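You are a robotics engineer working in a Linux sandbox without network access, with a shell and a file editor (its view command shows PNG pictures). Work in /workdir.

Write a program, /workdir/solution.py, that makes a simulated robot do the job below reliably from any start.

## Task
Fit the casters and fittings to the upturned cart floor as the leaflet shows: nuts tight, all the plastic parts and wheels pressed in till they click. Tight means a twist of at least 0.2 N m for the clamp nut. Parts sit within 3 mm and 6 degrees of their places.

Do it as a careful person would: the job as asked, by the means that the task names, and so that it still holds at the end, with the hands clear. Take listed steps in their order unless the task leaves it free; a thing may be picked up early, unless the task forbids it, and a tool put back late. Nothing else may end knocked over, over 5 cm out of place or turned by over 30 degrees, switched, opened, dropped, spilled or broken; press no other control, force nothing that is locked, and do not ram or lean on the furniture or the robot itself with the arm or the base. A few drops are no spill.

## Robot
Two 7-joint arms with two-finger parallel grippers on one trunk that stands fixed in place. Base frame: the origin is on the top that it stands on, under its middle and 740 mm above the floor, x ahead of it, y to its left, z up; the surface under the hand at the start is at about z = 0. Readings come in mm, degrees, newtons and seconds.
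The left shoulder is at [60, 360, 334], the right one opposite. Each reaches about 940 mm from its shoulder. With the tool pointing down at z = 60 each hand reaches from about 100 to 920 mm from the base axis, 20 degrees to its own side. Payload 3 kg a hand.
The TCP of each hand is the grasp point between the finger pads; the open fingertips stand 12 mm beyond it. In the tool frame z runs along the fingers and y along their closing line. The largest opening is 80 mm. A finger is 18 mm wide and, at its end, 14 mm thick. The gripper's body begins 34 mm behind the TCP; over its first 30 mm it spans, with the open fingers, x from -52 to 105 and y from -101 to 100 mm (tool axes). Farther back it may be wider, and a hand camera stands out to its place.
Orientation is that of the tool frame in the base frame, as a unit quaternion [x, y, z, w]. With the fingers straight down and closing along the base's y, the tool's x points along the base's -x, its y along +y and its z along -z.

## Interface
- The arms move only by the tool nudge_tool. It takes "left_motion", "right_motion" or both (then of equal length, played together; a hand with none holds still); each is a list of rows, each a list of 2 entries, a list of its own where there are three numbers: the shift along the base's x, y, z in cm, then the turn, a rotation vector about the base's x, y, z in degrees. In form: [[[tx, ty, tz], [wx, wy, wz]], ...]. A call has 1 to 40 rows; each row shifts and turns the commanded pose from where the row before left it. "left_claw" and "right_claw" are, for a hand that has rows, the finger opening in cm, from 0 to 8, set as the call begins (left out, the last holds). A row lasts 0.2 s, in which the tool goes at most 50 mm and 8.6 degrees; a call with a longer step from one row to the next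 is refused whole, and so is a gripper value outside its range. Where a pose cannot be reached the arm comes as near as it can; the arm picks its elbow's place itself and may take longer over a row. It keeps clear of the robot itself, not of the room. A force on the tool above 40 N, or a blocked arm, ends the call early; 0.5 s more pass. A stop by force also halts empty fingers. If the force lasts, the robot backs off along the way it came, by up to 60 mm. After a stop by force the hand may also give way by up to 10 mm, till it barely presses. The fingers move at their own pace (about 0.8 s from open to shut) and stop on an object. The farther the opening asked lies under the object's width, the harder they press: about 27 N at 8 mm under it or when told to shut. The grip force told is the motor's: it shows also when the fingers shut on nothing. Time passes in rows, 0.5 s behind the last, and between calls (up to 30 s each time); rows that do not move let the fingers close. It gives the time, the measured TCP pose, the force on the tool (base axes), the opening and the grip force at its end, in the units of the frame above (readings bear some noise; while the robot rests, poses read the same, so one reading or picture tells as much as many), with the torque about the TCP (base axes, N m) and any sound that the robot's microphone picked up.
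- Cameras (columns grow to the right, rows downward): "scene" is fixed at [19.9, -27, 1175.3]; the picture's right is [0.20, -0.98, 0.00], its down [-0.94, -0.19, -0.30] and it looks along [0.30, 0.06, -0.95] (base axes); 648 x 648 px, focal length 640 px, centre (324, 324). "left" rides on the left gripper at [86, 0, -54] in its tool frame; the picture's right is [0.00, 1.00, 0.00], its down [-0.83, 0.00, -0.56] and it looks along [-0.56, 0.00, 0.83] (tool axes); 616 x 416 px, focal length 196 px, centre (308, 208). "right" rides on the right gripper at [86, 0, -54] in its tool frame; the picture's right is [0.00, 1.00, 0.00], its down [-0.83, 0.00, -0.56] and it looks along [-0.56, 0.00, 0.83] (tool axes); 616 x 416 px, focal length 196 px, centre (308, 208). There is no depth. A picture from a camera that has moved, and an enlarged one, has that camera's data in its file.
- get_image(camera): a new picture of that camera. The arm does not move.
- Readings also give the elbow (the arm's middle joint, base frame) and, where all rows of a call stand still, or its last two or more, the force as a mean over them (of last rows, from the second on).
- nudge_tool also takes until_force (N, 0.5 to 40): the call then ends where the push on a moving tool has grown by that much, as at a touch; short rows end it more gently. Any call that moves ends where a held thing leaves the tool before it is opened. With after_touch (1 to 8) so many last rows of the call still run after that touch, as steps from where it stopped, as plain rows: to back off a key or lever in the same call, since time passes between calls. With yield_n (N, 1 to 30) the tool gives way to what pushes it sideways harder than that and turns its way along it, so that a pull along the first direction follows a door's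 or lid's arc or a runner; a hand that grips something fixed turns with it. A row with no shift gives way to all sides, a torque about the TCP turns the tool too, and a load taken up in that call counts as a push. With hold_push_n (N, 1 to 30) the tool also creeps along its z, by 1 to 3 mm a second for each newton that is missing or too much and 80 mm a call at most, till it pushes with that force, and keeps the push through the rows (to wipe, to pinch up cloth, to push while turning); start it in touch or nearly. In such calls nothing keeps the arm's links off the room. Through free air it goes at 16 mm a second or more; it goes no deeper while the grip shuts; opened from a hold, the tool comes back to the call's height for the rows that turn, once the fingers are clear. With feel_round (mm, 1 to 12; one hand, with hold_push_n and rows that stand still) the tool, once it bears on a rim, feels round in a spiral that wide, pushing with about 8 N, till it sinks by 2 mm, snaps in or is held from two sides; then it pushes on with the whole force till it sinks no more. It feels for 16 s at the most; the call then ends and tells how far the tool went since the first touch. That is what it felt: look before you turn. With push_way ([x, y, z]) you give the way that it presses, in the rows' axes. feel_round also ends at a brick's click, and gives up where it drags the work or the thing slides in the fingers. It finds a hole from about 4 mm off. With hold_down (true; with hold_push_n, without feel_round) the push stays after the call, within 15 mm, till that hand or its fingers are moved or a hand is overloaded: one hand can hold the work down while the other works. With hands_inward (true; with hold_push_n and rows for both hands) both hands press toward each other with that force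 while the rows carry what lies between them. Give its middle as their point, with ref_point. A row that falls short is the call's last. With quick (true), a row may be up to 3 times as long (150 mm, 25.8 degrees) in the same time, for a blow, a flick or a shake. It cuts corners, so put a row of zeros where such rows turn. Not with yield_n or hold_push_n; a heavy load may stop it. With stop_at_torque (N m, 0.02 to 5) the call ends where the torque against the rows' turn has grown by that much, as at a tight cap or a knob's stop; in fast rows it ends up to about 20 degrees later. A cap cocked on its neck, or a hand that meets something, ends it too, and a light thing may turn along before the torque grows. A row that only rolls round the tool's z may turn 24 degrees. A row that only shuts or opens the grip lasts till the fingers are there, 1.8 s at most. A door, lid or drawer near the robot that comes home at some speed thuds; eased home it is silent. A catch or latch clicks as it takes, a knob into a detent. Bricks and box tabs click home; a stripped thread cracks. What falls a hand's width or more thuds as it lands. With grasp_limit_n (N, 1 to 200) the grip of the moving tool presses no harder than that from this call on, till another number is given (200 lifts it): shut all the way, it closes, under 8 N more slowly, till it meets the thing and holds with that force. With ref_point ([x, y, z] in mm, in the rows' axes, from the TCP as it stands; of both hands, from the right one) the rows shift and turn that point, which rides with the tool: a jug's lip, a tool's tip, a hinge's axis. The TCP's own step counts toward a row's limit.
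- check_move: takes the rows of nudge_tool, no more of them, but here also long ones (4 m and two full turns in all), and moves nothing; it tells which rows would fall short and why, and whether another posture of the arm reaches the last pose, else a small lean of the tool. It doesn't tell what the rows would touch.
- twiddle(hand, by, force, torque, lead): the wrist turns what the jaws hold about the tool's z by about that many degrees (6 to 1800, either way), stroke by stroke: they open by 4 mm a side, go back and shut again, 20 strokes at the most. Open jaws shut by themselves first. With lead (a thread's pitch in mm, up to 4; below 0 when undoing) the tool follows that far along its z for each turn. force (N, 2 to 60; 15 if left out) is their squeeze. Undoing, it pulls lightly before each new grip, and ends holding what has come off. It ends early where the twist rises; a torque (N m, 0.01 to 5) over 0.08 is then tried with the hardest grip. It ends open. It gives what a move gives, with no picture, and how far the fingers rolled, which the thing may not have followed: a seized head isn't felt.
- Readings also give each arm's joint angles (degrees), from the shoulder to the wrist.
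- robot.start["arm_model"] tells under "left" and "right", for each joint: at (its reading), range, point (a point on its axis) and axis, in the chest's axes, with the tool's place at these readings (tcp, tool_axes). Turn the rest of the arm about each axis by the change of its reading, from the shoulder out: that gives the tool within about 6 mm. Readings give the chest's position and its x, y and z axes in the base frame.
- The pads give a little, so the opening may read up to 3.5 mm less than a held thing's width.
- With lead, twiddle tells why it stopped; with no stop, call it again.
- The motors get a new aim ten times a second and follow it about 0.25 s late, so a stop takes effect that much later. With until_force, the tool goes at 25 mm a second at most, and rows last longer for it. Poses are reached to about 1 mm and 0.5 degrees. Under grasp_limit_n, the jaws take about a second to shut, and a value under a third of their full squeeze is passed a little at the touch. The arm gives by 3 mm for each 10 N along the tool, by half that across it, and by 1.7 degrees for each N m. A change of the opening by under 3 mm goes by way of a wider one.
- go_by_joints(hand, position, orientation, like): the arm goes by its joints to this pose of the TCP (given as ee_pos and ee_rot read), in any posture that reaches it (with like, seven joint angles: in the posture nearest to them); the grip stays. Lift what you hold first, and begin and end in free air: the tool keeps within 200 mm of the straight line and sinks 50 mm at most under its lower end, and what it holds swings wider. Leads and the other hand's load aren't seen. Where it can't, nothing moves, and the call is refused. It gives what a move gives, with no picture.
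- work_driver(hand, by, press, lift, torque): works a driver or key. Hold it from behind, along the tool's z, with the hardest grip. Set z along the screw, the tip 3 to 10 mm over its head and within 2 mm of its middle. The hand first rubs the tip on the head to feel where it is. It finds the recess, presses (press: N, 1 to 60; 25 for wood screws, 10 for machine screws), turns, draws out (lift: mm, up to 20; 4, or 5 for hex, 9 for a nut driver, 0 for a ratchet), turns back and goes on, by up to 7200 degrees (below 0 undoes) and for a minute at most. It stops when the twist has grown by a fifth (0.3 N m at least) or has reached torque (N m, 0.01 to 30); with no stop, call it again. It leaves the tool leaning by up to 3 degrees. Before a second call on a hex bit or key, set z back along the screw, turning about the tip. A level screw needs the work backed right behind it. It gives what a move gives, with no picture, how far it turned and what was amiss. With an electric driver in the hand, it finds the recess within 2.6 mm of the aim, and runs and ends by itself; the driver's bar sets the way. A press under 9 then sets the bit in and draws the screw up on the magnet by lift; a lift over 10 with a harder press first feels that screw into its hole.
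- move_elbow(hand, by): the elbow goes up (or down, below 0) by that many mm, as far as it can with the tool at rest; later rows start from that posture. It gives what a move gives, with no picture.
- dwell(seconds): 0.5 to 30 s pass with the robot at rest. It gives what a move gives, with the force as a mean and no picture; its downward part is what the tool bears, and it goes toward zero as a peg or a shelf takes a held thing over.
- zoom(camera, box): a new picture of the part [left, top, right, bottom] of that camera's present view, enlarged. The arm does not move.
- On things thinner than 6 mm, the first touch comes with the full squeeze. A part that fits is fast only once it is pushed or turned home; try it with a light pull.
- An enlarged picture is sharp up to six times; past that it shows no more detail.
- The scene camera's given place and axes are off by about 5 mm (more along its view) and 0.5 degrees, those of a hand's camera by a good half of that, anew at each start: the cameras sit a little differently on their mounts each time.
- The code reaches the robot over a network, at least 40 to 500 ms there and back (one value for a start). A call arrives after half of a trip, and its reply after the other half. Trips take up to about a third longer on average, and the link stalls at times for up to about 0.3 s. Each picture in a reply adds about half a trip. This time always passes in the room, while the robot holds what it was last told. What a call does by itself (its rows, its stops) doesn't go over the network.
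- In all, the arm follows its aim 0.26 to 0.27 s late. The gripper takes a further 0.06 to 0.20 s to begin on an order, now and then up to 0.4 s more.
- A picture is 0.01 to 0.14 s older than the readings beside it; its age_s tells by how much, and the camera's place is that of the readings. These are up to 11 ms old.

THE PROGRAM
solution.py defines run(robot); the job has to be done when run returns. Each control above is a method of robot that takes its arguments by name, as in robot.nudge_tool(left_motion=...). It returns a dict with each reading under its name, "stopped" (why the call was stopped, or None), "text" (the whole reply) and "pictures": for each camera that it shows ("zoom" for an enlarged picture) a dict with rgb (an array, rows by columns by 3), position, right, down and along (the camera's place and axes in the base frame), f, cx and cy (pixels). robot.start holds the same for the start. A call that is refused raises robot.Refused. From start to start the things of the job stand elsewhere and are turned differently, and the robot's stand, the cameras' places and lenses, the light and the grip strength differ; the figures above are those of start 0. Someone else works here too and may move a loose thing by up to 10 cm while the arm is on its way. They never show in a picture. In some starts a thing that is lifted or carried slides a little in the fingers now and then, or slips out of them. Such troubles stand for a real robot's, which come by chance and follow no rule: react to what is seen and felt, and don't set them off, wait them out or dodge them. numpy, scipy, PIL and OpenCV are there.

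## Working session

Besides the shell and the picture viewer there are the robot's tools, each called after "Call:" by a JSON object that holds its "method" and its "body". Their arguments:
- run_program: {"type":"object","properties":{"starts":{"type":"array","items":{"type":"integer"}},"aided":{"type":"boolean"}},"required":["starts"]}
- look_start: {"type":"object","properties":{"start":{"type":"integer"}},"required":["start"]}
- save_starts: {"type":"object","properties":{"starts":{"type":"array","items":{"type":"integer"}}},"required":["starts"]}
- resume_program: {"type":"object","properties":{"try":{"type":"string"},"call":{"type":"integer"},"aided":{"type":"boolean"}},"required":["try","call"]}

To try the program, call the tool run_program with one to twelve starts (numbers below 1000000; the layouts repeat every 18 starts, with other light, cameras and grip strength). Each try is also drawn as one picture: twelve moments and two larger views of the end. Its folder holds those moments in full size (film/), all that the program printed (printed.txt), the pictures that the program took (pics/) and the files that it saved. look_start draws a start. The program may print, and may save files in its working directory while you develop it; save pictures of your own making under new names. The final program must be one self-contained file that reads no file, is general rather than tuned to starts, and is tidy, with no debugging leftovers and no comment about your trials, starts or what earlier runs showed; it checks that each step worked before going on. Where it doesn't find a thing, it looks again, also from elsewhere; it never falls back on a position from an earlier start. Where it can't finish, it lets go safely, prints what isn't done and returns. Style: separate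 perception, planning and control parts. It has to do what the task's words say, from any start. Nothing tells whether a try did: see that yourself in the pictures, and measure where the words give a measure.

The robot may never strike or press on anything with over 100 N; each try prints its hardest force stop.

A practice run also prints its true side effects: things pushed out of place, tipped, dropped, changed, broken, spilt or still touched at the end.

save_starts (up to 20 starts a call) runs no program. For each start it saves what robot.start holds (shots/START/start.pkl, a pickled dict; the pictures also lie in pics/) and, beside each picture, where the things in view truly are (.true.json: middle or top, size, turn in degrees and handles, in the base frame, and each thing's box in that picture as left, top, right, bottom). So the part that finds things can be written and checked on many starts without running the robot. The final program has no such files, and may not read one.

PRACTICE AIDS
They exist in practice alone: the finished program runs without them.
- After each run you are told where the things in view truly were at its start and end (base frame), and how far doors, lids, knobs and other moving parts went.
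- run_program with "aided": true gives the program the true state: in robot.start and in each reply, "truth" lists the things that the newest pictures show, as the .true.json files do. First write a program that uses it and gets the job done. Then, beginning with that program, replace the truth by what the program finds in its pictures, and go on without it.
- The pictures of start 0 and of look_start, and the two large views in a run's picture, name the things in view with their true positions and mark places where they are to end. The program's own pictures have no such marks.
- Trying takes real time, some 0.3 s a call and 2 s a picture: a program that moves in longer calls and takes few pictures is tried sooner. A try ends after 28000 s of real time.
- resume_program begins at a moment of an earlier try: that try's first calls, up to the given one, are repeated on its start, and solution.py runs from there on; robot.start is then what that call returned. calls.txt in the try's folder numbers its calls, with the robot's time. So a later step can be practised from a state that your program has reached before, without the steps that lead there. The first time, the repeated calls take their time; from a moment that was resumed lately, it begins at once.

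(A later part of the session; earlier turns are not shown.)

```bash
cd /workdir && cat src/00_geometry.py src/10_models.py
```

```text
"""Fits the casters and fittings to the upturned cart floor, in the order of the leaflet.

Sections: geometry and models, perception, planning, control, the job.
Lengths are in mm, angles in degrees; a pose is a 4 x 4 matrix, in the base frame unless said otherwise.
"""
import contextlib
import itertools
from dataclasses import dataclass, field
from functools import cached_property

import cv2
import numpy as np
from scipy import ndimage
from scipy.spatial import ConvexHull
from scipy.spatial.transform import Rotation

# ======================================================================================================
# Geometry
# ======================================================================================================

HANDS = ("left", "right")
UP = np.array([0.0, 0.0, 1.0])
inv = np.linalg.inv
norm = np.linalg.norm


class Trouble(Exception):
    """A step didn't go as planned."""


def shift(x=0.0, y=0.0, z=0.0):
    pose = np.eye(4)
    pose[:3, 3] = x, y, z
    return pose


def turn(x=0.0, y=0.0, z=0.0):
    """The rotation by the rotation vector (x, y, z)."""
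    pose = np.eye(4)
    pose[:3, :3] = cv2.Rodrigues(np.radians([float(x), float(y), float(z)]))[0]
    return pose


def frame(axes, origin):
    """The pose with the given x, y and z axes."""
    pose = shift(*origin)
    pose[:3, :3] = np.transpose(axes)
    return pose


def rotation_of(pose):
    """The rotation vector of a pose."""
    return Rotation.from_matrix(pose[..., :3, :3]).as_rotvec(degrees=True)


def apply(pose, points):
    """The points carried by a pose, or by each of an array of poses."""
    return np.asarray(points, float) @ pose[..., :3, :3].swapaxes(-1, -2) + (
        pose[:3, 3] if pose.ndim == 2 else pose[..., None, :3, 3])


def moved(pose, step, about=None):
    """The pose shifted by step[:3] and turned by step[3:], along and about the outer axes."""
    about = pose[:3, 3] if about is None else about
    return shift(*(about + step[:3])) @ turn(*step[3:6]) @ shift(*-about) @ pose


def step_between(start, end):
    return np.r_[end[:3, 3] - start[:3, 3], rotation_of(end @ inv(start))]


def unit(vectors):
    return vectors / np.maximum(norm(vectors, axis=-1, keepdims=True), 1e-12)


def heading(vector):
    return np.degrees(np.arctan2(vector[1], vector[0]))


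def angle_between(a, b):
    return np.degrees(np.arccos(np.clip(unit(a) @ unit(b), -1, 1)))


def tool_pose(point, yaw=0.0, pitch=0.0):
    """Fingers down. At yaw 0 the camera is on the robot's side; a pitch above 0 raises the camera."""
    return shift(*point) @ turn(z=yaw) @ turn(y=180 + pitch)


def hull(points):
    """The triangles of a convex solid, wound outward."""
    solid = ConvexHull(np.asarray(points, float))
    triangles = solid.points[solid.simplices]
    normals = np.cross(triangles[:, 1] - triangles[:, 0], triangles[:, 2] - triangles[:, 0])
    inward = np.sum(normals * solid.equations[:, :3], axis=1) < 0
    triangles[inward] = triangles[inward][:, ::-1]
    return triangles


def box(xs, ys, zs, bevel=0.0):
    middle = np.mean([xs, ys, zs], axis=1)
    return hull([corner - bevel * np.sign(corner - middle) * (1 - keep)
                 for corner in np.array(list(itertools.product(xs, ys, zs)), float) for keep in np.eye(3)])


def skin(loops):
    """The triangles between successive closed loops of points."""
    a, d = np.asarray(loops[:-1], float), np.asarray(loops[1:], float)
    b, c = np.roll(a, -1, axis=1), np.roll(d, -1, axis=1)
    triangles = np.concatenate([np.stack([a, b, c], axis=2), np.stack([a, c, d], axis=2)]).reshape(-1, 3, 3)
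    return triangles[norm(np.cross(triangles[:, 1] - triangles[:, 0], triangles[:, 2] - triangles[:, 0]), axis=1) > 1e-9]


def circle(radius, z, x=0.0, y=0.0, sides=24):
    angles = np.arange(sides) * 2 * np.pi / sides
    return np.c_[x + radius * np.cos(angles), y + radius * np.sin(angles), np.full(sides, z)]


def rectangle(xs, ys, z):
    return np.array([[xs[0], ys[0], z], [xs[1], ys[0], z], [xs[1], ys[1], z], [xs[0], ys[1], z]], float)


def lathe(profile, x=0.0, y=0.0, sides=24):
    """The solid of revolution of (radius, z) pairs that run outward, upward and back in."""
    return skin([circle(radius, z, x, y, sides) for radius, z in profile])


def extrusion(outline, xs):
    """The prism along x over a counter-clockwise outline of (y, z) pairs."""
    loops = [np.array([(x, y, z) for y, z in outline], float) for x in xs]
    left, ears = list(range(len(outline))), []
    while len(left) > 2:
        for ear in zip(np.roll(left, 1), left, np.roll(left, -1)):
            corners = loops[0][list(ear)]
            sides = np.cross(np.roll(corners, -1, axis=0) - corners, loops[0][left][:, None] - corners)[..., 0]
            if np.all(sides > -1e-9, axis=1).sum() == 3 and sides[left.index(ear[2]), 0] > 1e-9:
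                ears.append(ear)
                left.remove(ear[1])
                break
    return np.concatenate([skin(loops), loops[0][np.array(ears)[:, ::-1]], loops[1][np.array(ears)]])


class Shape:
    """A triangle mesh with points sampled along its edges and along the lines (marks) drawn on it."""

    def __init__(self, *solids, marks=(), spacing=1.5, creases=True):
        self.triangles = np.concatenate(solids)
        self.corners = np.unique(self.triangles.reshape(-1, 3).round(4), axis=0)
        self.middle = (self.corners.min(axis=0) + self.corners.max(axis=0)) / 2
        self.radius = norm(self.corners - self.middle, axis=1).max()
        self.skin = surface(self.triangles, max(3.0, self.radius / 8))
        edges = [(*edge, creases and edge[2] @ edge[3] < 0.62) for solid in solids for edge in self._edges(solid)]
        for loop in marks:
            normal = unit(np.cross(loop[1] - loop[0], loop[2] - loop[1]))
            edges += [(a, b, normal, normal, True) for a, b in zip(loop, np.roll(loop, -1, axis=0))]
        rows = []
        for a, b, first, second, sharp in edges:
            count = max(1, round(norm(b - a) / spacing))
            rows += [np.r_[a + (b - a) * (i + 0.5) / count, unit(b - a), first, second, sharp] for i in range(count)]
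        self.points, self.tangents, self.first, self.second, sharp = np.split(np.array(rows), [3, 6, 9, 12], axis=1)
        self.sharp = sharp[:, 0] > 0

    @staticmethod
    def _edges(solid):
        normals = {}
        for triangle in solid:
            normal = unit(np.cross(triangle[1] - triangle[0], triangle[2] - triangle[0]))
            for ends in itertools.combinations(sorted(map(tuple, triangle.round(4) + 0.0)), 2):
                normals.setdefault(ends, []).append(normal)
        return [(np.array(a), np.array(b), *pair)
                for (a, b), pair in normals.items() if len(pair) == 2 and pair[0] @ pair[1] < 0.9995]


def surface(triangles, spacing):
    """Points all over the triangles."""
    points = []
    for a, b, c in triangles:
        count = int(np.ceil(max(norm(b - a), norm(c - a), norm(c - b)) / spacing * 1.5))
        i, j = np.triu_indices(count + 1)
        points.append(a + np.outer(i / count, b - a) + np.outer(1 - j / count, c - a))
    points = np.concatenate([triangles.reshape(-1, 3)] + points)
    return points[np.unique(np.round(points / spacing), axis=0, return_index=True)[1]]


def buried(points, triangles):
    """Which of the points lie inside the solid: above them, more faces look up than down."""
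    corners = triangles[None] - points[:, None, None]
    ahead = np.roll(corners, -1, axis=2)
    areas = corners[..., 0] * ahead[..., 1] - corners[..., 1] * ahead[..., 0]
    facing = np.all(areas > 0, axis=2) * 1 - np.all(areas < 0, axis=2)
    return np.sum(facing * (facing * np.sum(areas * np.roll(corners[..., 2], 1, axis=2), axis=2) > 0), axis=1) > 0

# ======================================================================================================
# Models of the hand, the work and the parts. A part's frame has z up as the part is fitted.
# ======================================================================================================

ROUND = tuple(range(0, 360, 15))
FINGER_TIP, PAD_HALF_WIDTH, PAD_ROOT = 12.4, 8.7, -5.1
FINGER = np.concatenate([
    hull([(side * x, y, z) for side in (-1, 1) for y in (0, 14.2)
          for x, z in ((PAD_HALF_WIDTH, PAD_ROOT), (PAD_HALF_WIDTH, 10.2), (6.5, FINGER_TIP))]),
    hull([(side * x, y, z) for side in (-1, 1)
          for x, y, z in ((9, 8, -5), (9, 15, -5), (10.5, 14, -25), (10.5, 26, -25), (10.5, 14, -34), (10.5, 26, -34))])])
FINGER_STRIPE = np.array([(PAD_HALF_WIDTH + 0.1, y, z) for y, z in ((9.2, -5.8), (14.3, -5.8), (14.3, 9.6), (9.2, 9.6))])
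STRIPE_MARKS = [Shape(loop[None, :3], marks=[loop], spacing=0.4) for loop in (FINGER_STRIPE, FINGER_STRIPE[::-1] * [1, -1, 1])]
WRIST = (0, 0, -207)
PALM = box((-22, 22), (-101, 101), (-100, -34))
HAND_BODY = np.concatenate([
    PALM, box((-52, 0), (-18, 18), (-100, -45.6)), lathe([(48, -260), (48, -100)], sides=12),
    hull([(x, y, z) for y in (-14, 14) for x, z in ((95.5, -47.5), (109, -68), (91, -100), (22, -100), (22, -70), (76, -60))])])

FLOOR_TOP, FLOOR_UNDERSIDE, RIM_TOP, STUD_TOP = 17.0, 14.0, 27.0, 37.0
FLOOR_XS, FLOOR_YS, HOLE_RADIUS, DOOR_LINE = (-137.1, 110.3), (-140.0, 140.0), 45.7, -118.1
STUDS = [(x, y) for x in (75.0, -75.0) for y in (55.0, -55.0)]
SLOTS = [(DOOR_LINE, y) for y in (36.0, -36.0)]
PIVOT_HOLES = [(DOOR_LINE, y) for y in (120.0, -120.0)]
RAIL_SHEET, FORK_SHEET, FORK_HOLE, FORK_PRONGS, AXLE_HEIGHT = 2.0, 2.5, -31.0, 24.0, 31.5


def floor_plate():
    corners = rectangle(FLOOR_XS, FLOOR_YS, FLOOR_TOP)
    border = np.concatenate([np.linspace(a, b, 12, endpoint=False) for a, b in zip(corners, np.roll(corners, -1, axis=0))])
    hole = np.roll(circle(HOLE_RADIUS, FLOOR_TOP, sides=48), -30, axis=0)
    return skin([border, hole, hole - 0.8 * UP, hole * [1.2, 1.2, 1] - 0.8 * UP])


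LABEL = (-124.5, -111.7), (60.6, 105.5)
STUD_SOLIDS = [lathe([(3.15, FLOOR_TOP), (3.15, STUD_TOP - 1.6), (1.6, STUD_TOP), (0, STUD_TOP)], x, y, 16) for x, y in STUDS]
FLOOR_MARKS = ([rectangle((x - 3.3, x + 3.3), (y - 11.4, y + 11.4), FLOOR_TOP - 0.3) for x, y in SLOTS]
               + [circle(4.8, FLOOR_TOP - 0.3, x, y) for x, y in PIVOT_HOLES]
               + [rectangle(*LABEL, FLOOR_TOP + 0.1)])
FLOOR_FACE = Shape(floor_plate(), *STUD_SOLIDS, marks=FLOOR_MARKS, creases=False)
FLOOR_RIM = skin([rectangle(np.add(FLOOR_XS, (inset, -inset)), np.add(FLOOR_YS, (inset, -inset)), z)
                  for inset, z in ((0, FLOOR_TOP - 2), (0, RIM_TOP), (2, RIM_TOP), (2, FLOOR_TOP))])


@dataclass
class Hold:
    """A way to pinch a part: across axis, with the pads somewhere on the patch (points of the middle plane)."""
    patch: np.ndarray
    axis: np.ndarray
    width: float
    cost: float = 0.0

    @property
    def rough(self):
        """Whether it only does for moving the part about, not for fitting it."""
        return self.cost >= 20


def holds_across(yaws, width, along, heights, across=0.0, cost=0.0):
    """Holds that close along the part's y turned by each yaw; the patch spans along and heights."""
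    patch = np.array([(x, across, z) for x in np.arange(along[0], along[1] + 0.1, 1.5)
                      for z in np.arange(heights[0], heights[1] + 0.1)])
    return [Hold(apply(turn(z=yaw), patch), turn(z=yaw)[:3, 1], width, cost) for yaw in yaws]


def hold_by_ends(length, radius):
    """A hold along the z of a part, good for moving it while it lies on its side."""
    return [Hold(np.concatenate([circle(radius * share, length / 2, sides=12) for share in (0.3, 0.6, 1)]), UP, length, 20)]


@dataclass(eq=False)
class Kind:
    name: str
    shape: Shape
    colours: tuple
    count: int = 1
    yaws: tuple = (0, 180)                           # the turns about z that leave it alike
    tilts: tuple = ((0, 0, 0),)                      # the ways in which it can lie; it is fitted in the first
    holds: list = field(default_factory=list)
    balance: tuple = (0.0, 0.0, 0.0)                 # the centre of mass
    reversible: bool = False                         # alike when turned over
    trim: tuple = ()                                 # colours that small pieces of it may have
    details: list = field(default_factory=list)      # shapes of the holes that the main shape leaves out
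    raised: float = 0.0                              # the height of its lowest point at rest

    def __post_init__(self):
        self.likes = np.array([turn(z=yaw) @ turn(x=flip) for yaw in self.yaws for flip in (0, 180)[:1 + self.reversible]])
        self.rests = []
        for tilt in self.tilts:
            x, y, _ = apply(turn(*tilt), self.shape.middle)
            self.rests.append(shift(-x, -y, self.raised - apply(turn(*tilt), self.shape.corners)[:, 2].min()) @ turn(*tilt))

    def period(self, rest):
        """The least turn about the vertical after which it looks the same."""
        return next(yaw for yaw in (15, 180, 360)
                    if np.abs(rest @ self.likes - turn(z=yaw) @ rest)[:, :3, :3].max(axis=(1, 2)).min() < 0.01)

    def nearest(self, pose, reference):
        """Of the poses that put the part alike, the one that is turned least from a reference."""
        alike = pose @ self.likes
        pose = alike[np.sum(alike[:, :3, :3] * reference[:3, :3], axis=(1, 2)).argmax()]
        return pose @ turn(z=rotation_of(inv(pose) @ reference)[2]) if self.yaws == ROUND else pose

    def lie(self, pose):
        """The index of the way of lying that is nearest to a pose."""
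        return int(np.argmax([((pose @ self.likes)[:, 2, :3] @ rest[2, :3]).max() for rest in self.rests]))


@dataclass(eq=False)
class Thing:
    kind: Kind
    pose: np.ndarray
    fitted: bool = False

    @property
    def middle(self):
        return apply(self.pose, self.kind.shape.middle)

    @property
    def triangles(self):
        return apply(self.pose, self.kind.shape.triangles)

    def overlaps(self, other):
        """Whether a good share of the smaller of two things lies inside the larger."""
        small, large = sorted((self, other), key=lambda thing: thing.kind.shape.radius)
        if norm(small.middle - large.middle) > small.kind.shape.radius + large.kind.shape.radius:
            return False
        points = small.kind.shape.skin
        return buried(apply(small.pose, points[::1 + len(points) // 150]) + 1.5 * UP, large.triangles).mean() > 0.22


def over_plate(floor, points, margin=0.0):
    """Which of the points lie straight over or under the plate of the floor, by a margin."""
    x, y, _ = apply(inv(floor), points).T
    return ((np.hypot(x, y) > HOLE_RADIUS + margin) & (x > FLOOR_XS[0] + margin) & (x < FLOOR_XS[1] - margin)
            & (np.abs(y) < FLOOR_YS[1] - margin))


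def pierces(thing, floor):
    """Whether a thing would go through the plate of the floor."""
    points = apply(thing.pose, thing.kind.shape.skin)
    heights = points[over_plate(floor, points, 6), 2]
    return np.any(heights < FLOOR_UNDERSIDE - 1) and np.any(heights > FLOOR_TOP + 0.5)


def fork_shape():
    half = [(18, FORK_SHEET), (13, 39.8), (6.4, 39.8), (4.3, 36.5), (4.3, 27.5)]
    outline = [(FORK_PRONGS + y, z) for y, z in half + [(-y, z) for y, z in half[::-1]]]
    return Shape(box((-17, 17), (-45, 45), (0, FORK_SHEET)), extrusion(outline, (-15, -12)), extrusion(outline, (12, 15)),
                 marks=[circle(3.75, FORK_SHEET + 0.02, 0, FORK_HOLE)], spacing=1.0)


def wheel_shape():
    half = [(0, 16.8), (4, 16.8), (4, 10.7), (17.1, 10.7), (17.1, 10.4), (22.4, 10.4), (24.9, 8)]
    return Shape(lathe([(radius, -z) for radius, z in half] + half[::-1], sides=32), spacing=1.0)


RING = Kind("ring", Shape(lathe([(41, 0), (44.8, 0), (44.8, 8), (50.8, 8), (50.8, 11), (44.8, 11), (44.8, 28), (41, 28),
                                 (41, 0)], sides=48)),
            ("pale",), 1, ROUND, ((0, 0, 0), (180, 0, 0)), holds_across(ROUND, 4, (-6, 6), (13, 28), 43), (0, 0, 13))
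CATCH = Kind("door catch", Shape(box((-18.9, 18.9), (-7.8, 7.8), (10, 24.7), 0.55), box((-10.9, 10.9), (-2.75, 2.75), (3, 10)),
                                 box((-9.3, 9.3), (-1.7, 1.7), (0, 3)), box((-14, 14), (-8.2, 8.2), (13.3, 21)), spacing=0.7),
             ("brown",), 2, (0, 180), ((0, 0, 0), (0, 48, 0), (90, 0, 0), (0, 90, 0), (180, 0, 0)),
             holds_across([0], 16, (-12, 12), (11, 24)) + holds_across([90], 38, (-6, 6), (11, 24)) + hold_by_ends(25, 4),
             (0, 0, 16), trim=("pale",))
BUSH = Kind("pivot bush", Shape(lathe([(0, 0), (3.7, 0), (4.6, 2), (4.6, 10), (8.2, 10), (9, 10.8), (9, 22.8), (8, 23.8), (0, 23.8)]),
                                marks=[circle(3, 23.85)], spacing=0.7),
            ("pale",), 2, ROUND, ((0, 0, 0), (64, 0, 0), (90, 0, 0), (180, 0, 0)),
            holds_across(ROUND[:12], 18, (0, 0), (11, 23)) + hold_by_ends(24, 3.5), (0, 0, 15))
RAIL = Kind("axle rail", Shape(extrusion([(-20, 0), (20, 0), (20, 13.8), (18, 13.8), (18, RAIL_SHEET), (-18, RAIL_SHEET),
                                          (-18, 13.8), (-20, 13.8)], (-134, 134)), spacing=2.5),
            ("pale",), 2, (0, 180), ((0, 0, 0),),
            [hold for x in (0, -25, 25, -40, 40) for hold in holds_across([0], 40, (x - 9, x + 9), (1, 13))
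             + holds_across([0, 180], 2, (x - 9, x + 9), (3, 13), 19, cost=10)], (0, 0, 4),
            details=[Shape(lathe([(7, RAIL_SHEET), (3.6, RAIL_SHEET), (3.6, 0), (7, 0)], x, sides=60)) for x in (-55, 55)])
FORK = Kind("caster fork", fork_shape(), ("pale",), 4, (0,), ((0, 0, 0), (0, 87, 0), (0, -87, 0), (-147, 0, 0), (180, 0, 0)),
            holds_across([90], 30, (11, 32), (12, 34))
            + [hold for x in (-15, 12) for hold in holds_across([0], 33, (x, x + 3), (16, 34), FORK_PRONGS, cost=25)], (0, 11, 10))
NUT = Kind("clamp nut", Shape(lathe([(3.4, 0), (8, 0), (8, 10), (12.9, 10), (12.9, 21.4), (12.6, 21.7), (3.4, 21.7), (3.4, 0)]),
                              spacing=0.7),
           ("yellow",), 4, ROUND, ((0, 0, 0), (64, 0, 0), (90, 0, 0), (180, 0, 0)),
           holds_across(ROUND[:12], 26, (0, 0), (10, 22)) + hold_by_ends(22, 6), (0, 0, 13))
WHEEL = Kind("wheel", wheel_shape(), ("black", "red"), 4, ROUND, ((90, 0, 0), (19, 0, 0), (0, 0, 0)),
             [Hold(np.concatenate([circle(radius, 0, sides=60) for radius in range(10, 23, 2)]), UP, 21)]
             + holds_across(ROUND[:12], 50, (0, 0), (-8, 8), cost=15), reversible=True)
PARTS = (RAIL, RING, FORK, WHEEL, NUT, CATCH, BUSH)

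FLOOR = Kind("cart floor", Shape(FLOOR_FACE.triangles, FLOOR_RIM, marks=FLOOR_MARKS, spacing=3, creases=False), ("black",),
             yaws=(0,), raised=FLOOR_TOP - 2)
BATTENS = Kind("battens", Shape(*[box((-163, 137), (y - 15, y + 15), (0, FLOOR_UNDERSIDE)) for y in (-85, 85)], spacing=4),
               ("wood", "pale"))
STUDS_AND_LABEL = Kind("studs and label", Shape(*STUD_SOLIDS, box(*LABEL, (FLOOR_TOP - 1, FLOOR_TOP))), ("pale",))
FLOOR_PIECES = (FLOOR, BATTENS, STUDS_AND_LABEL)
LEAFLET = Kind("leaflet", Shape(skin([rectangle((z * 0.525, 188 - z * 0.19), (-210, 210), z) for z in np.linspace(0, 262, 27)]),
                                hull(np.r_[rectangle((1, 187), (-209, 209), 0), rectangle((0, 188), (-210, 210), 0.1)]),
                                spacing=5), ("pale", "black", "yellow", "brown", "red", "wood"), yaws=(0,))
CARTON = Kind("carton", Shape(box((-80, 80), (-110, 110), (0, 110)), spacing=4), ("wood", "brown", "yellow"))
BLOCK = Kind("block", Shape(box((-66.2, 66.2), (-50.1, 50.1), (0, 16)), spacing=2), ("wood",))
STRIPS = Kind("strips", Shape(*[box((x - 4.2, x + 4.2), (-131.6, 131.6), (0, 8)) for x in (-23, 23)], spacing=2),
              ("wood", "pale"))
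ARM_FOOT = Kind("arm foot", Shape(lathe([(0, 0), (72, 0), (72, 140), (60, 150), (60, 300), (0, 300)]),
                                  hull([(x, side * y, z) for side in (-1, 1) for z in (0, 20) for x, y in ((25, 75), (-20, 97), (-150, 60))]),
                                  spacing=10), ("pale", "black"))
POST_FOOT = Kind("post", Shape(lathe([(0, 0), (47, 0), (47, 15), (12, 15), (12, 300), (0, 300)]), spacing=10), ("pale", "black"))


FORK_SEATS = [shift(x, y, FLOOR_TOP + RAIL_SHEET) @ turn(z=0 if y > 0 else 180) @ shift(y=-FORK_HOLE) for x, y in STUDS]
SEATS = {                                            # in the floor's frame, in the order of the leaflet
    RING: [shift(z=FLOOR_TOP - 8)],
    CATCH: [shift(x, y, FLOOR_TOP - 10) @ turn(z=90) for x, y in SLOTS],
    BUSH: [shift(x, y, FLOOR_TOP - 10) for x, y in PIVOT_HOLES],
    RAIL: [shift(x, 0, FLOOR_TOP) @ turn(z=90) for x, _ in STUDS[::2]],
    FORK: FORK_SEATS,
    NUT: [shift(x, y, FLOOR_TOP + RAIL_SHEET + FORK_SHEET) for x, y in STUDS],
    WHEEL: [seat @ shift(0, FORK_PRONGS, AXLE_HEIGHT) @ turn(y=90) for seat in FORK_SEATS]}
```

```bash
cd /workdir && cat src/20_vision.py
```

```text
# ======================================================================================================
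# Perception
# ======================================================================================================

CAMERA_IN_TOOL = np.array([[0.0, -0.8269, -0.5624, 85.8], [1.0, 0.0, 0.0, 0.0],
                           [0.0, -0.5624, 0.8269, -53.5], [0.0, 0.0, 0.0, 1.0]])

PLAN_STEP = 2.0
PLAN = np.stack(np.meshgrid(np.arange(-20, 800, PLAN_STEP), np.arange(-780, 780, PLAN_STEP), indexing="ij"), axis=-1)


class Mount:
    """How a hand camera sits: its small offset from the place that its pictures give."""

    def __init__(self):
        self.error = np.zeros(6)
        self.correction = np.eye(4)
        self.table_colour = np.array([-0.17, 0.0, 4.7])

    def set(self, error):
        self.error = np.array(error)
        self.correction = shift(*error[:3]) @ turn(*error[3:])


def ramp(values, zero, one):
    return np.clip((values - zero) / (one - zero), 0, 1)


def colour_classes(rgb, mount):
    """How well (0 to 1) each pixel suits each class of colour. The blue of the table serves as the reference."""
    red, green, blue = cv2.split(np.log(cv2.GaussianBlur(rgb, (0, 0), 0.7).astype(np.float32) + 4))
    channels = [red - blue, green - (red + blue) / 2, (red + green + blue) / 3]
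    blueish = (channels[0] < -0.04) & (np.abs(channels[1]) < 0.07) & (channels[2] > 4)
    if blueish.mean() > 0.04:
        mount.table_colour = np.array([np.median(channel[blueish][::7]) for channel in channels])
    warm, lime, light = (channel - np.float32(usual) for channel, usual in zip(channels, mount.table_colour))
    tinted, vivid, grey = ramp(warm, 0.07, 0.17), ramp(warm, 0.6, 0.85), ramp(np.abs(lime), 0.11, 0.07)
    hue, lit = lime / np.maximum(warm, 0.3), ramp(light + 0.7 * vivid, -1.1, -0.8)
    return {
        "table": (1 - tinted) * grey * ramp(light, 0.6, 0.45),
        "pale": np.maximum(tinted, ramp(light, 0.45, 0.6)) * grey * ramp(warm, 0.68, 0.55) * ramp(light, -0.55, -0.3),
        "black": tinted * ramp(light, -0.2, -0.5) * (1 - vivid * lit),
        "red": ramp(warm, 0.4, 0.6) * ramp(hue, -0.13, -0.19) * ramp(light, -1.3, -1.0),
        "brown": ramp(warm, 0.4, 0.62) * ramp(hue, -0.19, -0.13) * ramp(hue, 0.07, 0.03) * lit,
        "wood": ramp(warm, 0.3, 0.45) * ramp(hue, 0.0, 0.05) * ramp(hue, 0.22, 0.17) * ramp(light, -1.0, -0.7),
        "yellow": vivid * ramp(hue, 0.15, 0.21)}


class View:
    """A picture of a hand camera. Pixel coordinates count from the middle of the first pixel."""

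    def __init__(self, picture, mount, opening):
        self.rgb = np.ascontiguousarray(picture["rgb"])
        self.mount, self.opening = mount, opening
        self.given = frame([picture[key] for key in ("right", "down", "along")], picture["position"])
        self.tool = self.given @ inv(CAMERA_IN_TOOL)
        self.f = picture["f"]
        self.centre = np.array([picture["cx"], picture["cy"]]) - 0.5
        self.size = np.array(self.rgb.shape[1::-1])
        self._slopes, self._edge_maps, self._outlines = {}, {}, {}

    @property
    def pose(self):
        return self.given @ self.mount.correction

    @cached_property
    def colours(self):
        return colour_classes(self.rgb, self.mount)

    def local(self, points):
        pose = self.pose
        return (points - pose[:3, 3]) @ pose[:3, :3]

    def project(self, points):
        local = self.local(points)
        return self.centre + self.f * local[..., :2] / np.maximum(local[..., 2:], 1.0)

    def scale(self, point):
        """Pixels per mm at a point."""
        return self.f / max(self.local(point)[2], 1.0)

    def at_height(self, pixels, z):
        """Where the rays through the pixels reach the height z."""
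        pose = self.pose
        rays = np.concatenate([(pixels - self.centre) / self.f, np.ones_like(pixels[..., :1])], axis=-1) @ pose[:3, :3].T
        return pose[:3, 3] + rays * (z - pose[2, 3]) / np.minimum(rays[..., 2:], -1e-3)

    def holds(self, pixels, border=0):
        return np.all((pixels >= border) & (pixels <= self.size - 1 - border), axis=-1)

    def hidden(self, points, triangles):
        """Which of the points lie behind one of the triangles."""
        eye = self.pose[:3, 3]
        a, b, c = np.moveaxis(triangles - eye, 1, 0)
        sides = np.stack([np.cross(b, c), np.cross(c, a), np.cross(a, b)])
        volume = np.sum(a * sides[0], axis=1)
        sides = (sides[:, volume < -1e-6] / volume[volume < -1e-6, None]).astype(np.float32)
        u, v, w = sides @ (points - eye).T.astype(np.float32)
        return np.any((u >= 0) & (v >= 0) & (w >= 0) & (u + v + w > 1.004), axis=0)

    def silhouette(self, triangles, grow=0):
        mask = np.zeros(self.rgb.shape[:2], np.uint8)
        local = self.local(triangles)
        facing = np.sum(np.cross(local[:, 0], local[:, 1]) * local[:, 2], axis=1) < 0
        triangles = triangles[facing & (local[..., 2].min(axis=1) > 5)]
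        for corners in np.clip(self.project(triangles) * 8, -1e5, 1e5).round().astype(np.int32):
            cv2.fillConvexPoly(mask, corners, 1, shift=3)
        return (cv2.dilate(mask, np.ones((2 * grow + 1,) * 2, np.uint8)) if grow else mask) > 0

    def outline(self, thing):
        key = thing.kind, thing.pose.tobytes()
        if key not in self._outlines:
            self._outlines[key] = self.silhouette(thing.triangles, grow=2)
        return self._outlines[key]

    def plan_homography(self, z):
        """From (column, row) of the plan at the height z to pixels."""
        pose = self.pose
        lens = np.array([[self.f, 0, self.centre[0]], [0, self.f, self.centre[1]], [0, 0, 1]])
        return lens @ pose[:3, :3].T @ np.c_[[0, PLAN_STEP, 0], [PLAN_STEP, 0, 0], np.r_[PLAN[0, 0], z] - pose[:3, 3]]

    def slopes(self, blur):
        """The gradient of the three colours, scaled so that a step reads alike at every blur."""
        blur = max(0.7, round(blur * 2) / 2)
        if blur not in self._slopes:
            smooth = cv2.GaussianBlur(np.sqrt(self.rgb.astype(np.float32) + 8), (0, 0), blur)
            self._slopes[blur] = [cv2.Sobel(smooth, -1, dx, 1 - dx) * np.hypot(blur, 0.8) / 8 for dx in (1, 0)]
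        return self._slopes[blur]

    def edge_strength(self, pixels, normals, blur):
        """0 to 1: how clearly an edge runs through each pixel, square to its normal."""
        pixels = pixels.astype(np.float32)
        gx, gy = (cv2.remap(slope, pixels, None, cv2.INTER_LINEAR) for slope in self.slopes(blur))
        across = norm(gx * normals[..., :1] + gy * normals[..., 1:], axis=-1)
        along = norm(gy * normals[..., :1] - gx * normals[..., 1:], axis=-1)
        strength = np.maximum(across - along, 0)
        return strength / (strength + 0.3)

    def edge_maps(self, tolerance):
        """For eight directions of the normal: the clearest edge within the tolerance (pixels) of each pixel."""
        tolerance = max(1, round(tolerance))
        if tolerance not in self._edge_maps:
            gx, gy = self.slopes(min(tolerance / 3, 2.0))
            xx, xy, yy = ((a * b).sum(axis=2) for a, b in ((gx, gx), (gx, gy), (gy, gy)))
            maps = []
            for angle in np.arange(8) * np.pi / 8:
                c, s = np.float32(np.cos(angle)), np.float32(np.sin(angle))
                across = np.abs(c * c * xx + 2 * c * s * xy + s * s * yy)
                strength = np.maximum(np.sqrt(across) - 1.5 * np.sqrt(np.abs(xx + yy - across)), 0)
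                maps.append(cv2.dilate(strength / (strength + 0.3), np.ones((2 * tolerance + 1,) * 2, np.uint8)))
            self._edge_maps[tolerance] = np.array(maps, np.float16)
        return self._edge_maps[tolerance]

    def sample(self, image, pixels, *layer):
        """The image's values at the pixels; 0 outside the picture."""
        column, row = np.moveaxis(np.clip(pixels + 0.5, 0, self.size - 1).astype(int), -1, 0)
        return image[(*layer, row, column)] * self.holds(pixels)

    @cached_property
    def hand(self):
        return np.concatenate([apply(self.tool, PALM)] + [
            apply(self.tool @ turn(z=angle) @ shift(y=self.opening / 2), FINGER) for angle in (0, 180)])

    @cached_property
    def hand_mask(self):
        mask = self.silhouette(self.hand, grow=round(2 * self.f / 100))
        mask[max(0, int(self.centre[1] + 0.76 * self.f)):] = True
        return mask


def visible_edges(view, shape, pose, screens=None, most=400):
    """The edge points of a shape that a view shows, with their tangents, in the shape's own frame."""
    rays = shape.points - apply(inv(pose), view.pose[:3, 3])
    first, second = np.sum(rays * shape.first, axis=1) < 0, np.sum(rays * shape.second, axis=1) < 0
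    index = np.flatnonzero((first != second) | (shape.sharp & first))
    index = index[view.holds(view.project(apply(pose, shape.points[index])), 3)]
    if len(index) > most:
        index = index[np.linspace(0, len(index) - 1, most).astype(int)]
    triangles = apply(pose, shape.triangles)
    triangles = np.concatenate([triangles, view.hand] + ([] if screens is None else [screens]))
    index = index[~view.hidden(apply(pose, shape.points[index]), triangles)]
    return shape.points[index], shape.tangents[index]


def edge_pixels(view, pose, points, tangents):
    pixels = view.project(apply(pose, points))
    direction = unit(view.project(apply(pose, points + 0.2 * tangents)) - pixels)
    return pixels, direction[:, ::-1] * [-1, 1]


def edge_support(view, shapes, pose, screens=None):
    """0 to 1: how clearly the view shows an edge at each of the visible edge points of the shapes."""
    points, tangents = map(np.concatenate, zip(*(visible_edges(view, shape, pose, screens, 250) for shape in shapes)))
    if len(points) < 8:
        return np.zeros(1)
    scale = view.scale(apply(pose, shapes[0].middle))
    pixels, normals = edge_pixels(view, pose, points, tangents)
    offsets = np.linspace(-1, 1, 3)[:, None] * max(0.6, 0.3 * scale)
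    return view.edge_strength(pixels[:, None] + offsets * normals[:, None], normals[:, None], scale / 4).max(axis=1)


def match_edges(view, pixels, normals, reach):
    """For each model edge point, the way (pixels) along its normal to the picture's edge, and a weight."""
    offsets = np.linspace(-reach, reach, 21)
    strength = view.edge_strength(pixels[:, None] + offsets[:, None] * normals[:, None], normals[:, None], reach / 5)
    left, middle, right = strength[:, :-2], strength[:, 1:-1], strength[:, 2:]
    peaks = np.where((middle > left) & (middle >= right), middle, 0) * np.exp(-1.2 * (offsets[1:-1] / reach) ** 2)
    best = np.arange(len(pixels)), peaks.argmax(axis=1)
    fraction = (left[best] - right[best]) / np.minimum(2 * (left[best] + right[best] - 2 * middle[best]), -1e-6)
    return offsets[1:-1][best[1]] + np.clip(fraction, -0.5, 0.5) * reach / 10, np.where(peaks[best] > 0, middle[best], 0)


def align(sights, spread, reaches, screens=None, most=400):
    """The parameters x for which the model edges lie on the pictures' edges.

    sights(x) lists (view, shape, pose), spread gives the usual size of each parameter, and reaches the
    distances (mm) over which edges are sought, one for each round.
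    """
    x, spread = np.zeros(len(spread)), np.asarray(spread, float) + 1e-6
    for reach in reaches:
        matches = {}
        for number, (view, shape, pose) in enumerate(sights(x)):
            points, tangents = visible_edges(view, shape, pose, screens, most)
            if len(points) >= 8:
                pixels, normals = edge_pixels(view, pose, points, tangents)
                width = max(2.0, reach * view.scale(apply(pose, points.mean(axis=0))))
                way, weight = match_edges(view, pixels, normals, width)
                matches[number] = points, normals / width, pixels + way[:, None] * normals, weight
        if not matches:
            break

        def misses(values):
            seen = sights(values)
            return np.concatenate([np.sum((seen[number][0].project(apply(seen[number][2], points)) - found) * normals, axis=1)
                                   for number, (points, normals, found, _) in matches.items()])

        miss = misses(x)
        jacobian = np.stack([(misses(x + step) - miss) / 0.01 for step in np.eye(len(x)) * 0.01], axis=1)
        trust, step = np.concatenate([match[3] for match in matches.values()]) ** 2, np.zeros(len(x))
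        for tolerance in (0.8, 0.5, 0.3, 0.2, 0.2):
            weighted = jacobian.T * trust / (1 + ((miss + jacobian @ step) / tolerance) ** 2) ** 2
            prior = 1 / (spread ** 2 + (x + step) ** 2 / 4)
            step = -np.linalg.solve(weighted @ jacobian + np.diag(prior), weighted @ miss + prior * x)
        x = x + step
    sights(x)
    return x


def plan_of(views, image_of, z):
    """The images of the views laid on the plan at the height z; the view from most nearly above counts most."""
    total, weights = 0, 1e-6
    for view in views:
        warp, eye = view.plan_homography(z), view.pose
        seen, image = (cv2.warpPerspective(image.astype(np.float32), warp, PLAN.shape[1::-1], flags=cv2.WARP_INVERSE_MAP | 1)
                       for image in (~view.hand_mask, image_of(view)))
        ahead = (PLAN - eye[:2, 3]) @ eye[:2, 2] > eye[2, 3] * eye[2, 2]
        weight = seen * ahead * (np.sum((PLAN - eye[:2, 3]) ** 2, axis=2) / eye[2, 3] ** 2 + 1) ** -3
        total, weights = total + weight * image, weights + weight
    return (total / weights).astype(np.float32)


def table_region(views):
    """The cells of the plan that belong to this table; the things on the tables beside it are other people's."""
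    blue = ndimage.binary_opening(plan_of(views, lambda view: view.colours["table"], 0) > 0.6, np.ones((7, 7)))
    labels, _ = ndimage.label(blue)
    sizes = np.bincount(labels.ravel())
    rows, columns = np.nonzero(blue & (sizes > 0.1 * sizes[1:].max(initial=0))[labels])
    region = np.zeros(PLAN.shape[:2], np.uint8)
    if len(rows):
        cv2.fillConvexPoly(region, cv2.convexHull(np.c_[columns, rows].astype(np.int32)), 1)
    return ndimage.binary_erosion(region, iterations=7)


class Search:
    """Looks for things of one kind in some views, leaving aside what the known things explain."""

    def __init__(self, views, kind, known):
        self.views, self.kind, self.known = views, kind, known
        self._evidence = {}

    def evidence(self, view):
        """From -1 (another colour) over 0 (hidden or explained) to 1 (the kind's colour), for each pixel."""
        if view not in self._evidence:
            match = np.max([view.colours[colour] for colour in self.kind.colours], axis=0)
            evidence = match + np.max([match] + [view.colours[colour] for colour in self.kind.trim], axis=0) - 1
            for thing in self.known:
                area = view.outline(thing)
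                theirs = np.max([view.colours[colour][area] for colour in thing.kind.colours + thing.kind.trim], axis=0)
                evidence[area] = match[area] = match[area] * ramp(theirs, 0.4, 0.1)
            self._evidence[view] = np.where(view.hand_mask, 0, evidence).astype(np.float32)
        return self._evidence[view]

    def screens(self, point):
        """The triangles of the known things that may hide something at a point."""
        near = [thing.triangles for thing in self.known
                if norm(thing.middle - point) < thing.kind.shape.radius + self.kind.shape.radius + 25]
        return np.concatenate(near) if near else None

    def has_room(self, pose):
        thing = Thing(self.kind, pose)
        return not any(pierces(thing, other.pose) if other.kind is FLOOR else thing.overlaps(other)
                       for other in self.known if other.kind is not ARM_FOOT)

    def best_views(self, point, most=3):
        def worth(view):
            pixels = view.project(point + min(self.kind.shape.radius, 60) * 0.7 * circle(1, 0, sides=6))
            return view.sample(~view.hand_mask, pixels).mean() ** 2 * view.scale(point) * unit(view.pose[:3, 3] - point)[2]
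        ranked = sorted(self.views, key=worth, reverse=True)[:most]
        return [view for view in ranked if worth(view) > 0.25 * worth(ranked[0])]

    def quality(self, views, pose, screens):
        """0 to 1: how well the edges and the colour in the views suit the thing at a pose."""
        shape, sums = self.kind.shape, np.zeros(5)
        for view in views:
            edges, scale = edge_support(view, [shape], pose, screens), view.scale(apply(pose, shape.middle))
            if len(edges) < 8:
                continue
            outline = view.silhouette(apply(pose, shape.triangles))
            border = cv2.dilate(outline.view(np.uint8), np.ones((3, 3)), iterations=int(3 + 2 * scale)) > cv2.dilate(
                outline.view(np.uint8), np.ones((3, 3)), iterations=2)
            inside, outside = self.evidence(view)[outline], self.evidence(view)[border]
            if len(inside) and len(outside):
                sums += len(edges) * scale * np.array([1, edges.mean(), np.maximum(inside, 0).mean(),
                                                       max(np.abs(inside).mean(), 0.5), np.maximum(outside, 0).mean()])
        _, edges, coloured, telling, spilt = sums / max(sums[0], 1e-9)
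        return edges * (coloured / max(telling, 1e-9)) * (1 - 0.7 * spilt)

    def guesses(self, views, point, radius, heights, screens):
        """Rough poses near a point, the best one for each way of lying, height and heading."""
        shape = self.kind.shape
        step = max(2.0, radius / 7)
        grid = np.arange(-radius, radius + 0.1, step)
        offsets = np.array([(x, y) for x in grid for y in grid if np.hypot(x, y) <= radius + 0.1])
        skin_points = shape.skin[np.linspace(0, len(shape.skin) - 1, 50).astype(int)]
        for number, rest in enumerate(self.kind.rests):
            yaw_step = np.clip(np.degrees(2 * step / shape.radius), 3, 15)
            for z, yaw in itertools.product(heights, np.arange(0, self.kind.period(rest), yaw_step)
                                            if self.kind.period(rest) > 15 else [0]):
                pose = shift(point[0], point[1], z) @ turn(z=yaw) @ rest
                edge_sum, colour_sum, count = 0, 0, 0
                for view in views:
                    points, tangents = visible_edges(view, shape, pose, screens, 110)
                    if len(points) < 8:
                        continue
                    normals = edge_pixels(view, pose, points, tangents)[1]
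                    spots = apply(pose, np.concatenate([points, skin_points]))
                    pixels = view.project(spots)
                    pixels = pixels + np.tensordot(offsets, [view.project(spots + axis) - pixels for axis in np.eye(3)[:2]], 1)
                    direction = np.round(np.arctan2(normals[:, 1], normals[:, 0]) * 8 / np.pi).astype(int) % 8
                    maps = view.edge_maps(0.6 * step * view.scale(np.r_[point[:2], 15]))
                    edge_sum += view.sample(maps, pixels[:, :len(points)], direction).sum(axis=1, dtype=float)
                    colour_sum += view.sample(self.evidence(view), pixels[:, len(points):]).mean(axis=1) * len(points)
                    count += len(points)
                if count:
                    scores = edge_sum / count * (1 + colour_sum / count)
                    yield scores.max(), number, shift(*offsets[scores.argmax()]) @ pose

    def refine(self, views, pose, screens, reach=3.0, rise=0.0):
        shape = self.kind.shape
        middle = apply(pose, shape.middle)
        reaches = np.geomspace(reach, max(0.6, min(reach, 2 / views[0].scale(middle))), 4)
        step = align(lambda x: [(view, shape, moved(pose, np.r_[x[:3], 0, 0, x[3]], middle)) for view in views],
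                     [reach, reach, rise, 5], reaches, screens, 250)
        return moved(pose, np.r_[step[:3], 0, 0, step[3]], middle)

    def near(self, point, radius, heights=(0.0,)):
        """(quality, pose) of the best fit whose middle lies about within a radius of a point."""
        point = np.r_[point[:2], heights[-1] + self.kind.shape.middle[2]]
        views, screens = self.best_views(point), self.screens(point)
        ranked = sorted(self.guesses(views[:2], point, radius, heights, screens), key=lambda guess: -guess[0])
        fits, tried = [(0.0, None)], []
        for score, number, pose in ranked:
            alike = [other for way, other in tried if way == number]
            if score < 0.7 * ranked[0][0] or len(alike) >= 3 or any(
                    angle_between(pose[:2, :3].ravel(), other[:2, :3].ravel()) < 20 and abs(pose[2, 3] - other[2, 3]) < 1
                    for other in alike):
                continue
            tried.append((number, pose))
            pose = self.refine(views, pose, screens, max(3.0, radius / 5))
            if self.has_room(pose):
                fits.append((self.quality(views, pose, screens) * (0.95 if number else 1), pose))
        return max(fits, key=lambda fit: fit[0])

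    def spots(self, most, region=None):
        """Places on the table whose colour suggests the kind, the likeliest first."""
        shape = self.kind.shape
        plans = [plan_of(self.views, self.evidence, z) for z in ((shape.middle[2], shape.middle[2] + 16) if shape.radius < 45 else (5,))]
        best = np.full(PLAN.shape[:2], -1, np.float32)
        half = int(shape.radius / PLAN_STEP) + 7
        rest = self.kind.rests[0]
        for yaw in np.arange(0, self.kind.period(rest), 15 if shape.radius < 100 else 5):
            footprint = np.zeros((2 * half + 1,) * 2, np.uint8)
            for corners in apply(turn(z=yaw) @ rest, shape.triangles)[..., 1::-1] / PLAN_STEP + half:
                cv2.fillConvexPoly(footprint, corners.round().astype(np.int32), 1)
            border = cv2.dilate(footprint, np.ones((11, 11))) - cv2.dilate(footprint, np.ones((5, 5)))
            template = footprint / footprint.sum() - 0.5 * border / border.sum()
            for plan in plans:
                best = np.maximum(best, cv2.filter2D(plan, -1, template.astype(np.float32), borderType=cv2.BORDER_CONSTANT))
        if region is not None:
            best[~region] = -1
        spots = []
        while len(spots) < most and best.max() > 0.1:
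            spots.append(PLAN[np.unravel_index(best.argmax(), best.shape)])
            best[norm(PLAN - spots[-1], axis=2) < min(shape.radius, 30) + 3] = -1
        return spots


def calibrate(views, floor):
    """Sets the mounts of both cameras from their views of the floor and of the fingers; gives the floor's true pose."""
    mounts = list(dict.fromkeys(view.mount for view in views))
    errors = [mount.error for mount in mounts]

    def sights(x):
        for number, (mount, error) in enumerate(zip(mounts, errors)):
            mount.set(error + x[3 + 8 * number:9 + 8 * number])
        seen = [(view, FLOOR_FACE, moved(floor, np.r_[x[:2], 0, 0, 0, x[2]])) for view in views]
        for view, (number, side) in itertools.product(views, enumerate((1, -1))):
            play = x[9 + 8 * mounts.index(view.mount) + number]
            seen.append((view, STRIPE_MARKS[number], view.tool @ shift(y=side * view.opening / 2 + play)))
        return seen

    x = align(sights, [3, 3, 0.5] + [3, 3, 3, 0.3, 0.3, 0.3, 0.3, 0.3] * len(mounts), (6, 5, 4, 3, 2, 1.5, 1, 1))
    return moved(floor, np.r_[x[:2], 0, 0, 0, x[2]])


def supports(known, point):
    """The heights at which something may stand near a point."""
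    heights = [0.0]
    for thing in known:
        local = apply(inv(thing.pose), np.r_[point[:2], 0])[:2]
        corners = thing.kind.shape.corners
        if thing.kind in (BLOCK, FLOOR) and np.all((local > corners[:, :2].min(axis=0)) & (local < corners[:, :2].max(axis=0))):
            heights = [8.0, 16.0] if thing.kind is BLOCK else [0.0, FLOOR_TOP]
    return heights


def find_station(views, region):
    """The floor and the other large things on the table."""
    known = [Thing(ARM_FOOT, shift(60, y)) for y in (360, -360)] + [Thing(POST_FOOT, shift())]
    for kind, radius in ((FLOOR, 20), (LEAFLET, 42), (BLOCK, 20), (STRIPS, 20), (CARTON, 42)):
        search = Search(views, kind, known)
        fits = [search.near(spot, radius) for spot in search.spots(2, ndimage.binary_dilation(region, iterations=30))]
        quality, pose = max(fits, key=lambda fit: fit[0], default=(0, None))
        if quality > 0.35:
            known += [Thing(each, pose) for each in (FLOOR_PIECES if kind is FLOOR else [kind])]
    return known


def find_parts(views, known, kind, count, region):
    """Up to count more things of a kind, each with the quality of its fit."""
    if not count:
        return []
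    search = Search(views, kind, known)
    fits = [search.near(spot, 20 if kind.shape.radius > 45 else 12, supports(known, spot)) for spot in search.spots(count + 5, region)]
    found = []
    for quality, pose in sorted(fits, key=lambda fit: -fit[0]):
        if quality > 0.05 and len(found) < count + 1:
            thing = Thing(kind, pose)
            if not any(thing.overlaps(other) or norm(thing.middle - other.middle) < 12 for _, other in found):
                found.append((quality, thing))
    return found


def find_in_hand(view, kind, expected):
    """(quality, pose in the tool's frame) of a held part. It can slide and swivel between the pads, but little else."""
    shapes = [kind.shape, *kind.details]

    def fit_from(start):
        def held(x):
            return view.tool @ moved(start, x, np.zeros(3))
        step = align(lambda x: [(view, shape, held(x)) for shape in shapes], [1.5, 0.5, 0.7, 0.3, 1.5, 0.5],
                     (5, 4, 3, 2, 1.2, 0.8, 0.6, 0.6))
        return edge_support(view, shapes, held(step)).mean(), inv(view.tool) @ held(step)

    best = max((fit_from(shift(x) @ expected) for x in (0, -3, 3)), key=lambda fit: fit[0])
    if best[0] < 0.6:
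        for x, z, swivel in itertools.product((0, -6, 6), (0, 5, -5), (0, -5, 5, -12, 12, -20, 20)):
            best = max(best, fit_from(shift(x, 0, z + 6) @ turn(y=swivel) @ shift(z=-6) @ expected), key=lambda fit: fit[0])
    return best
```

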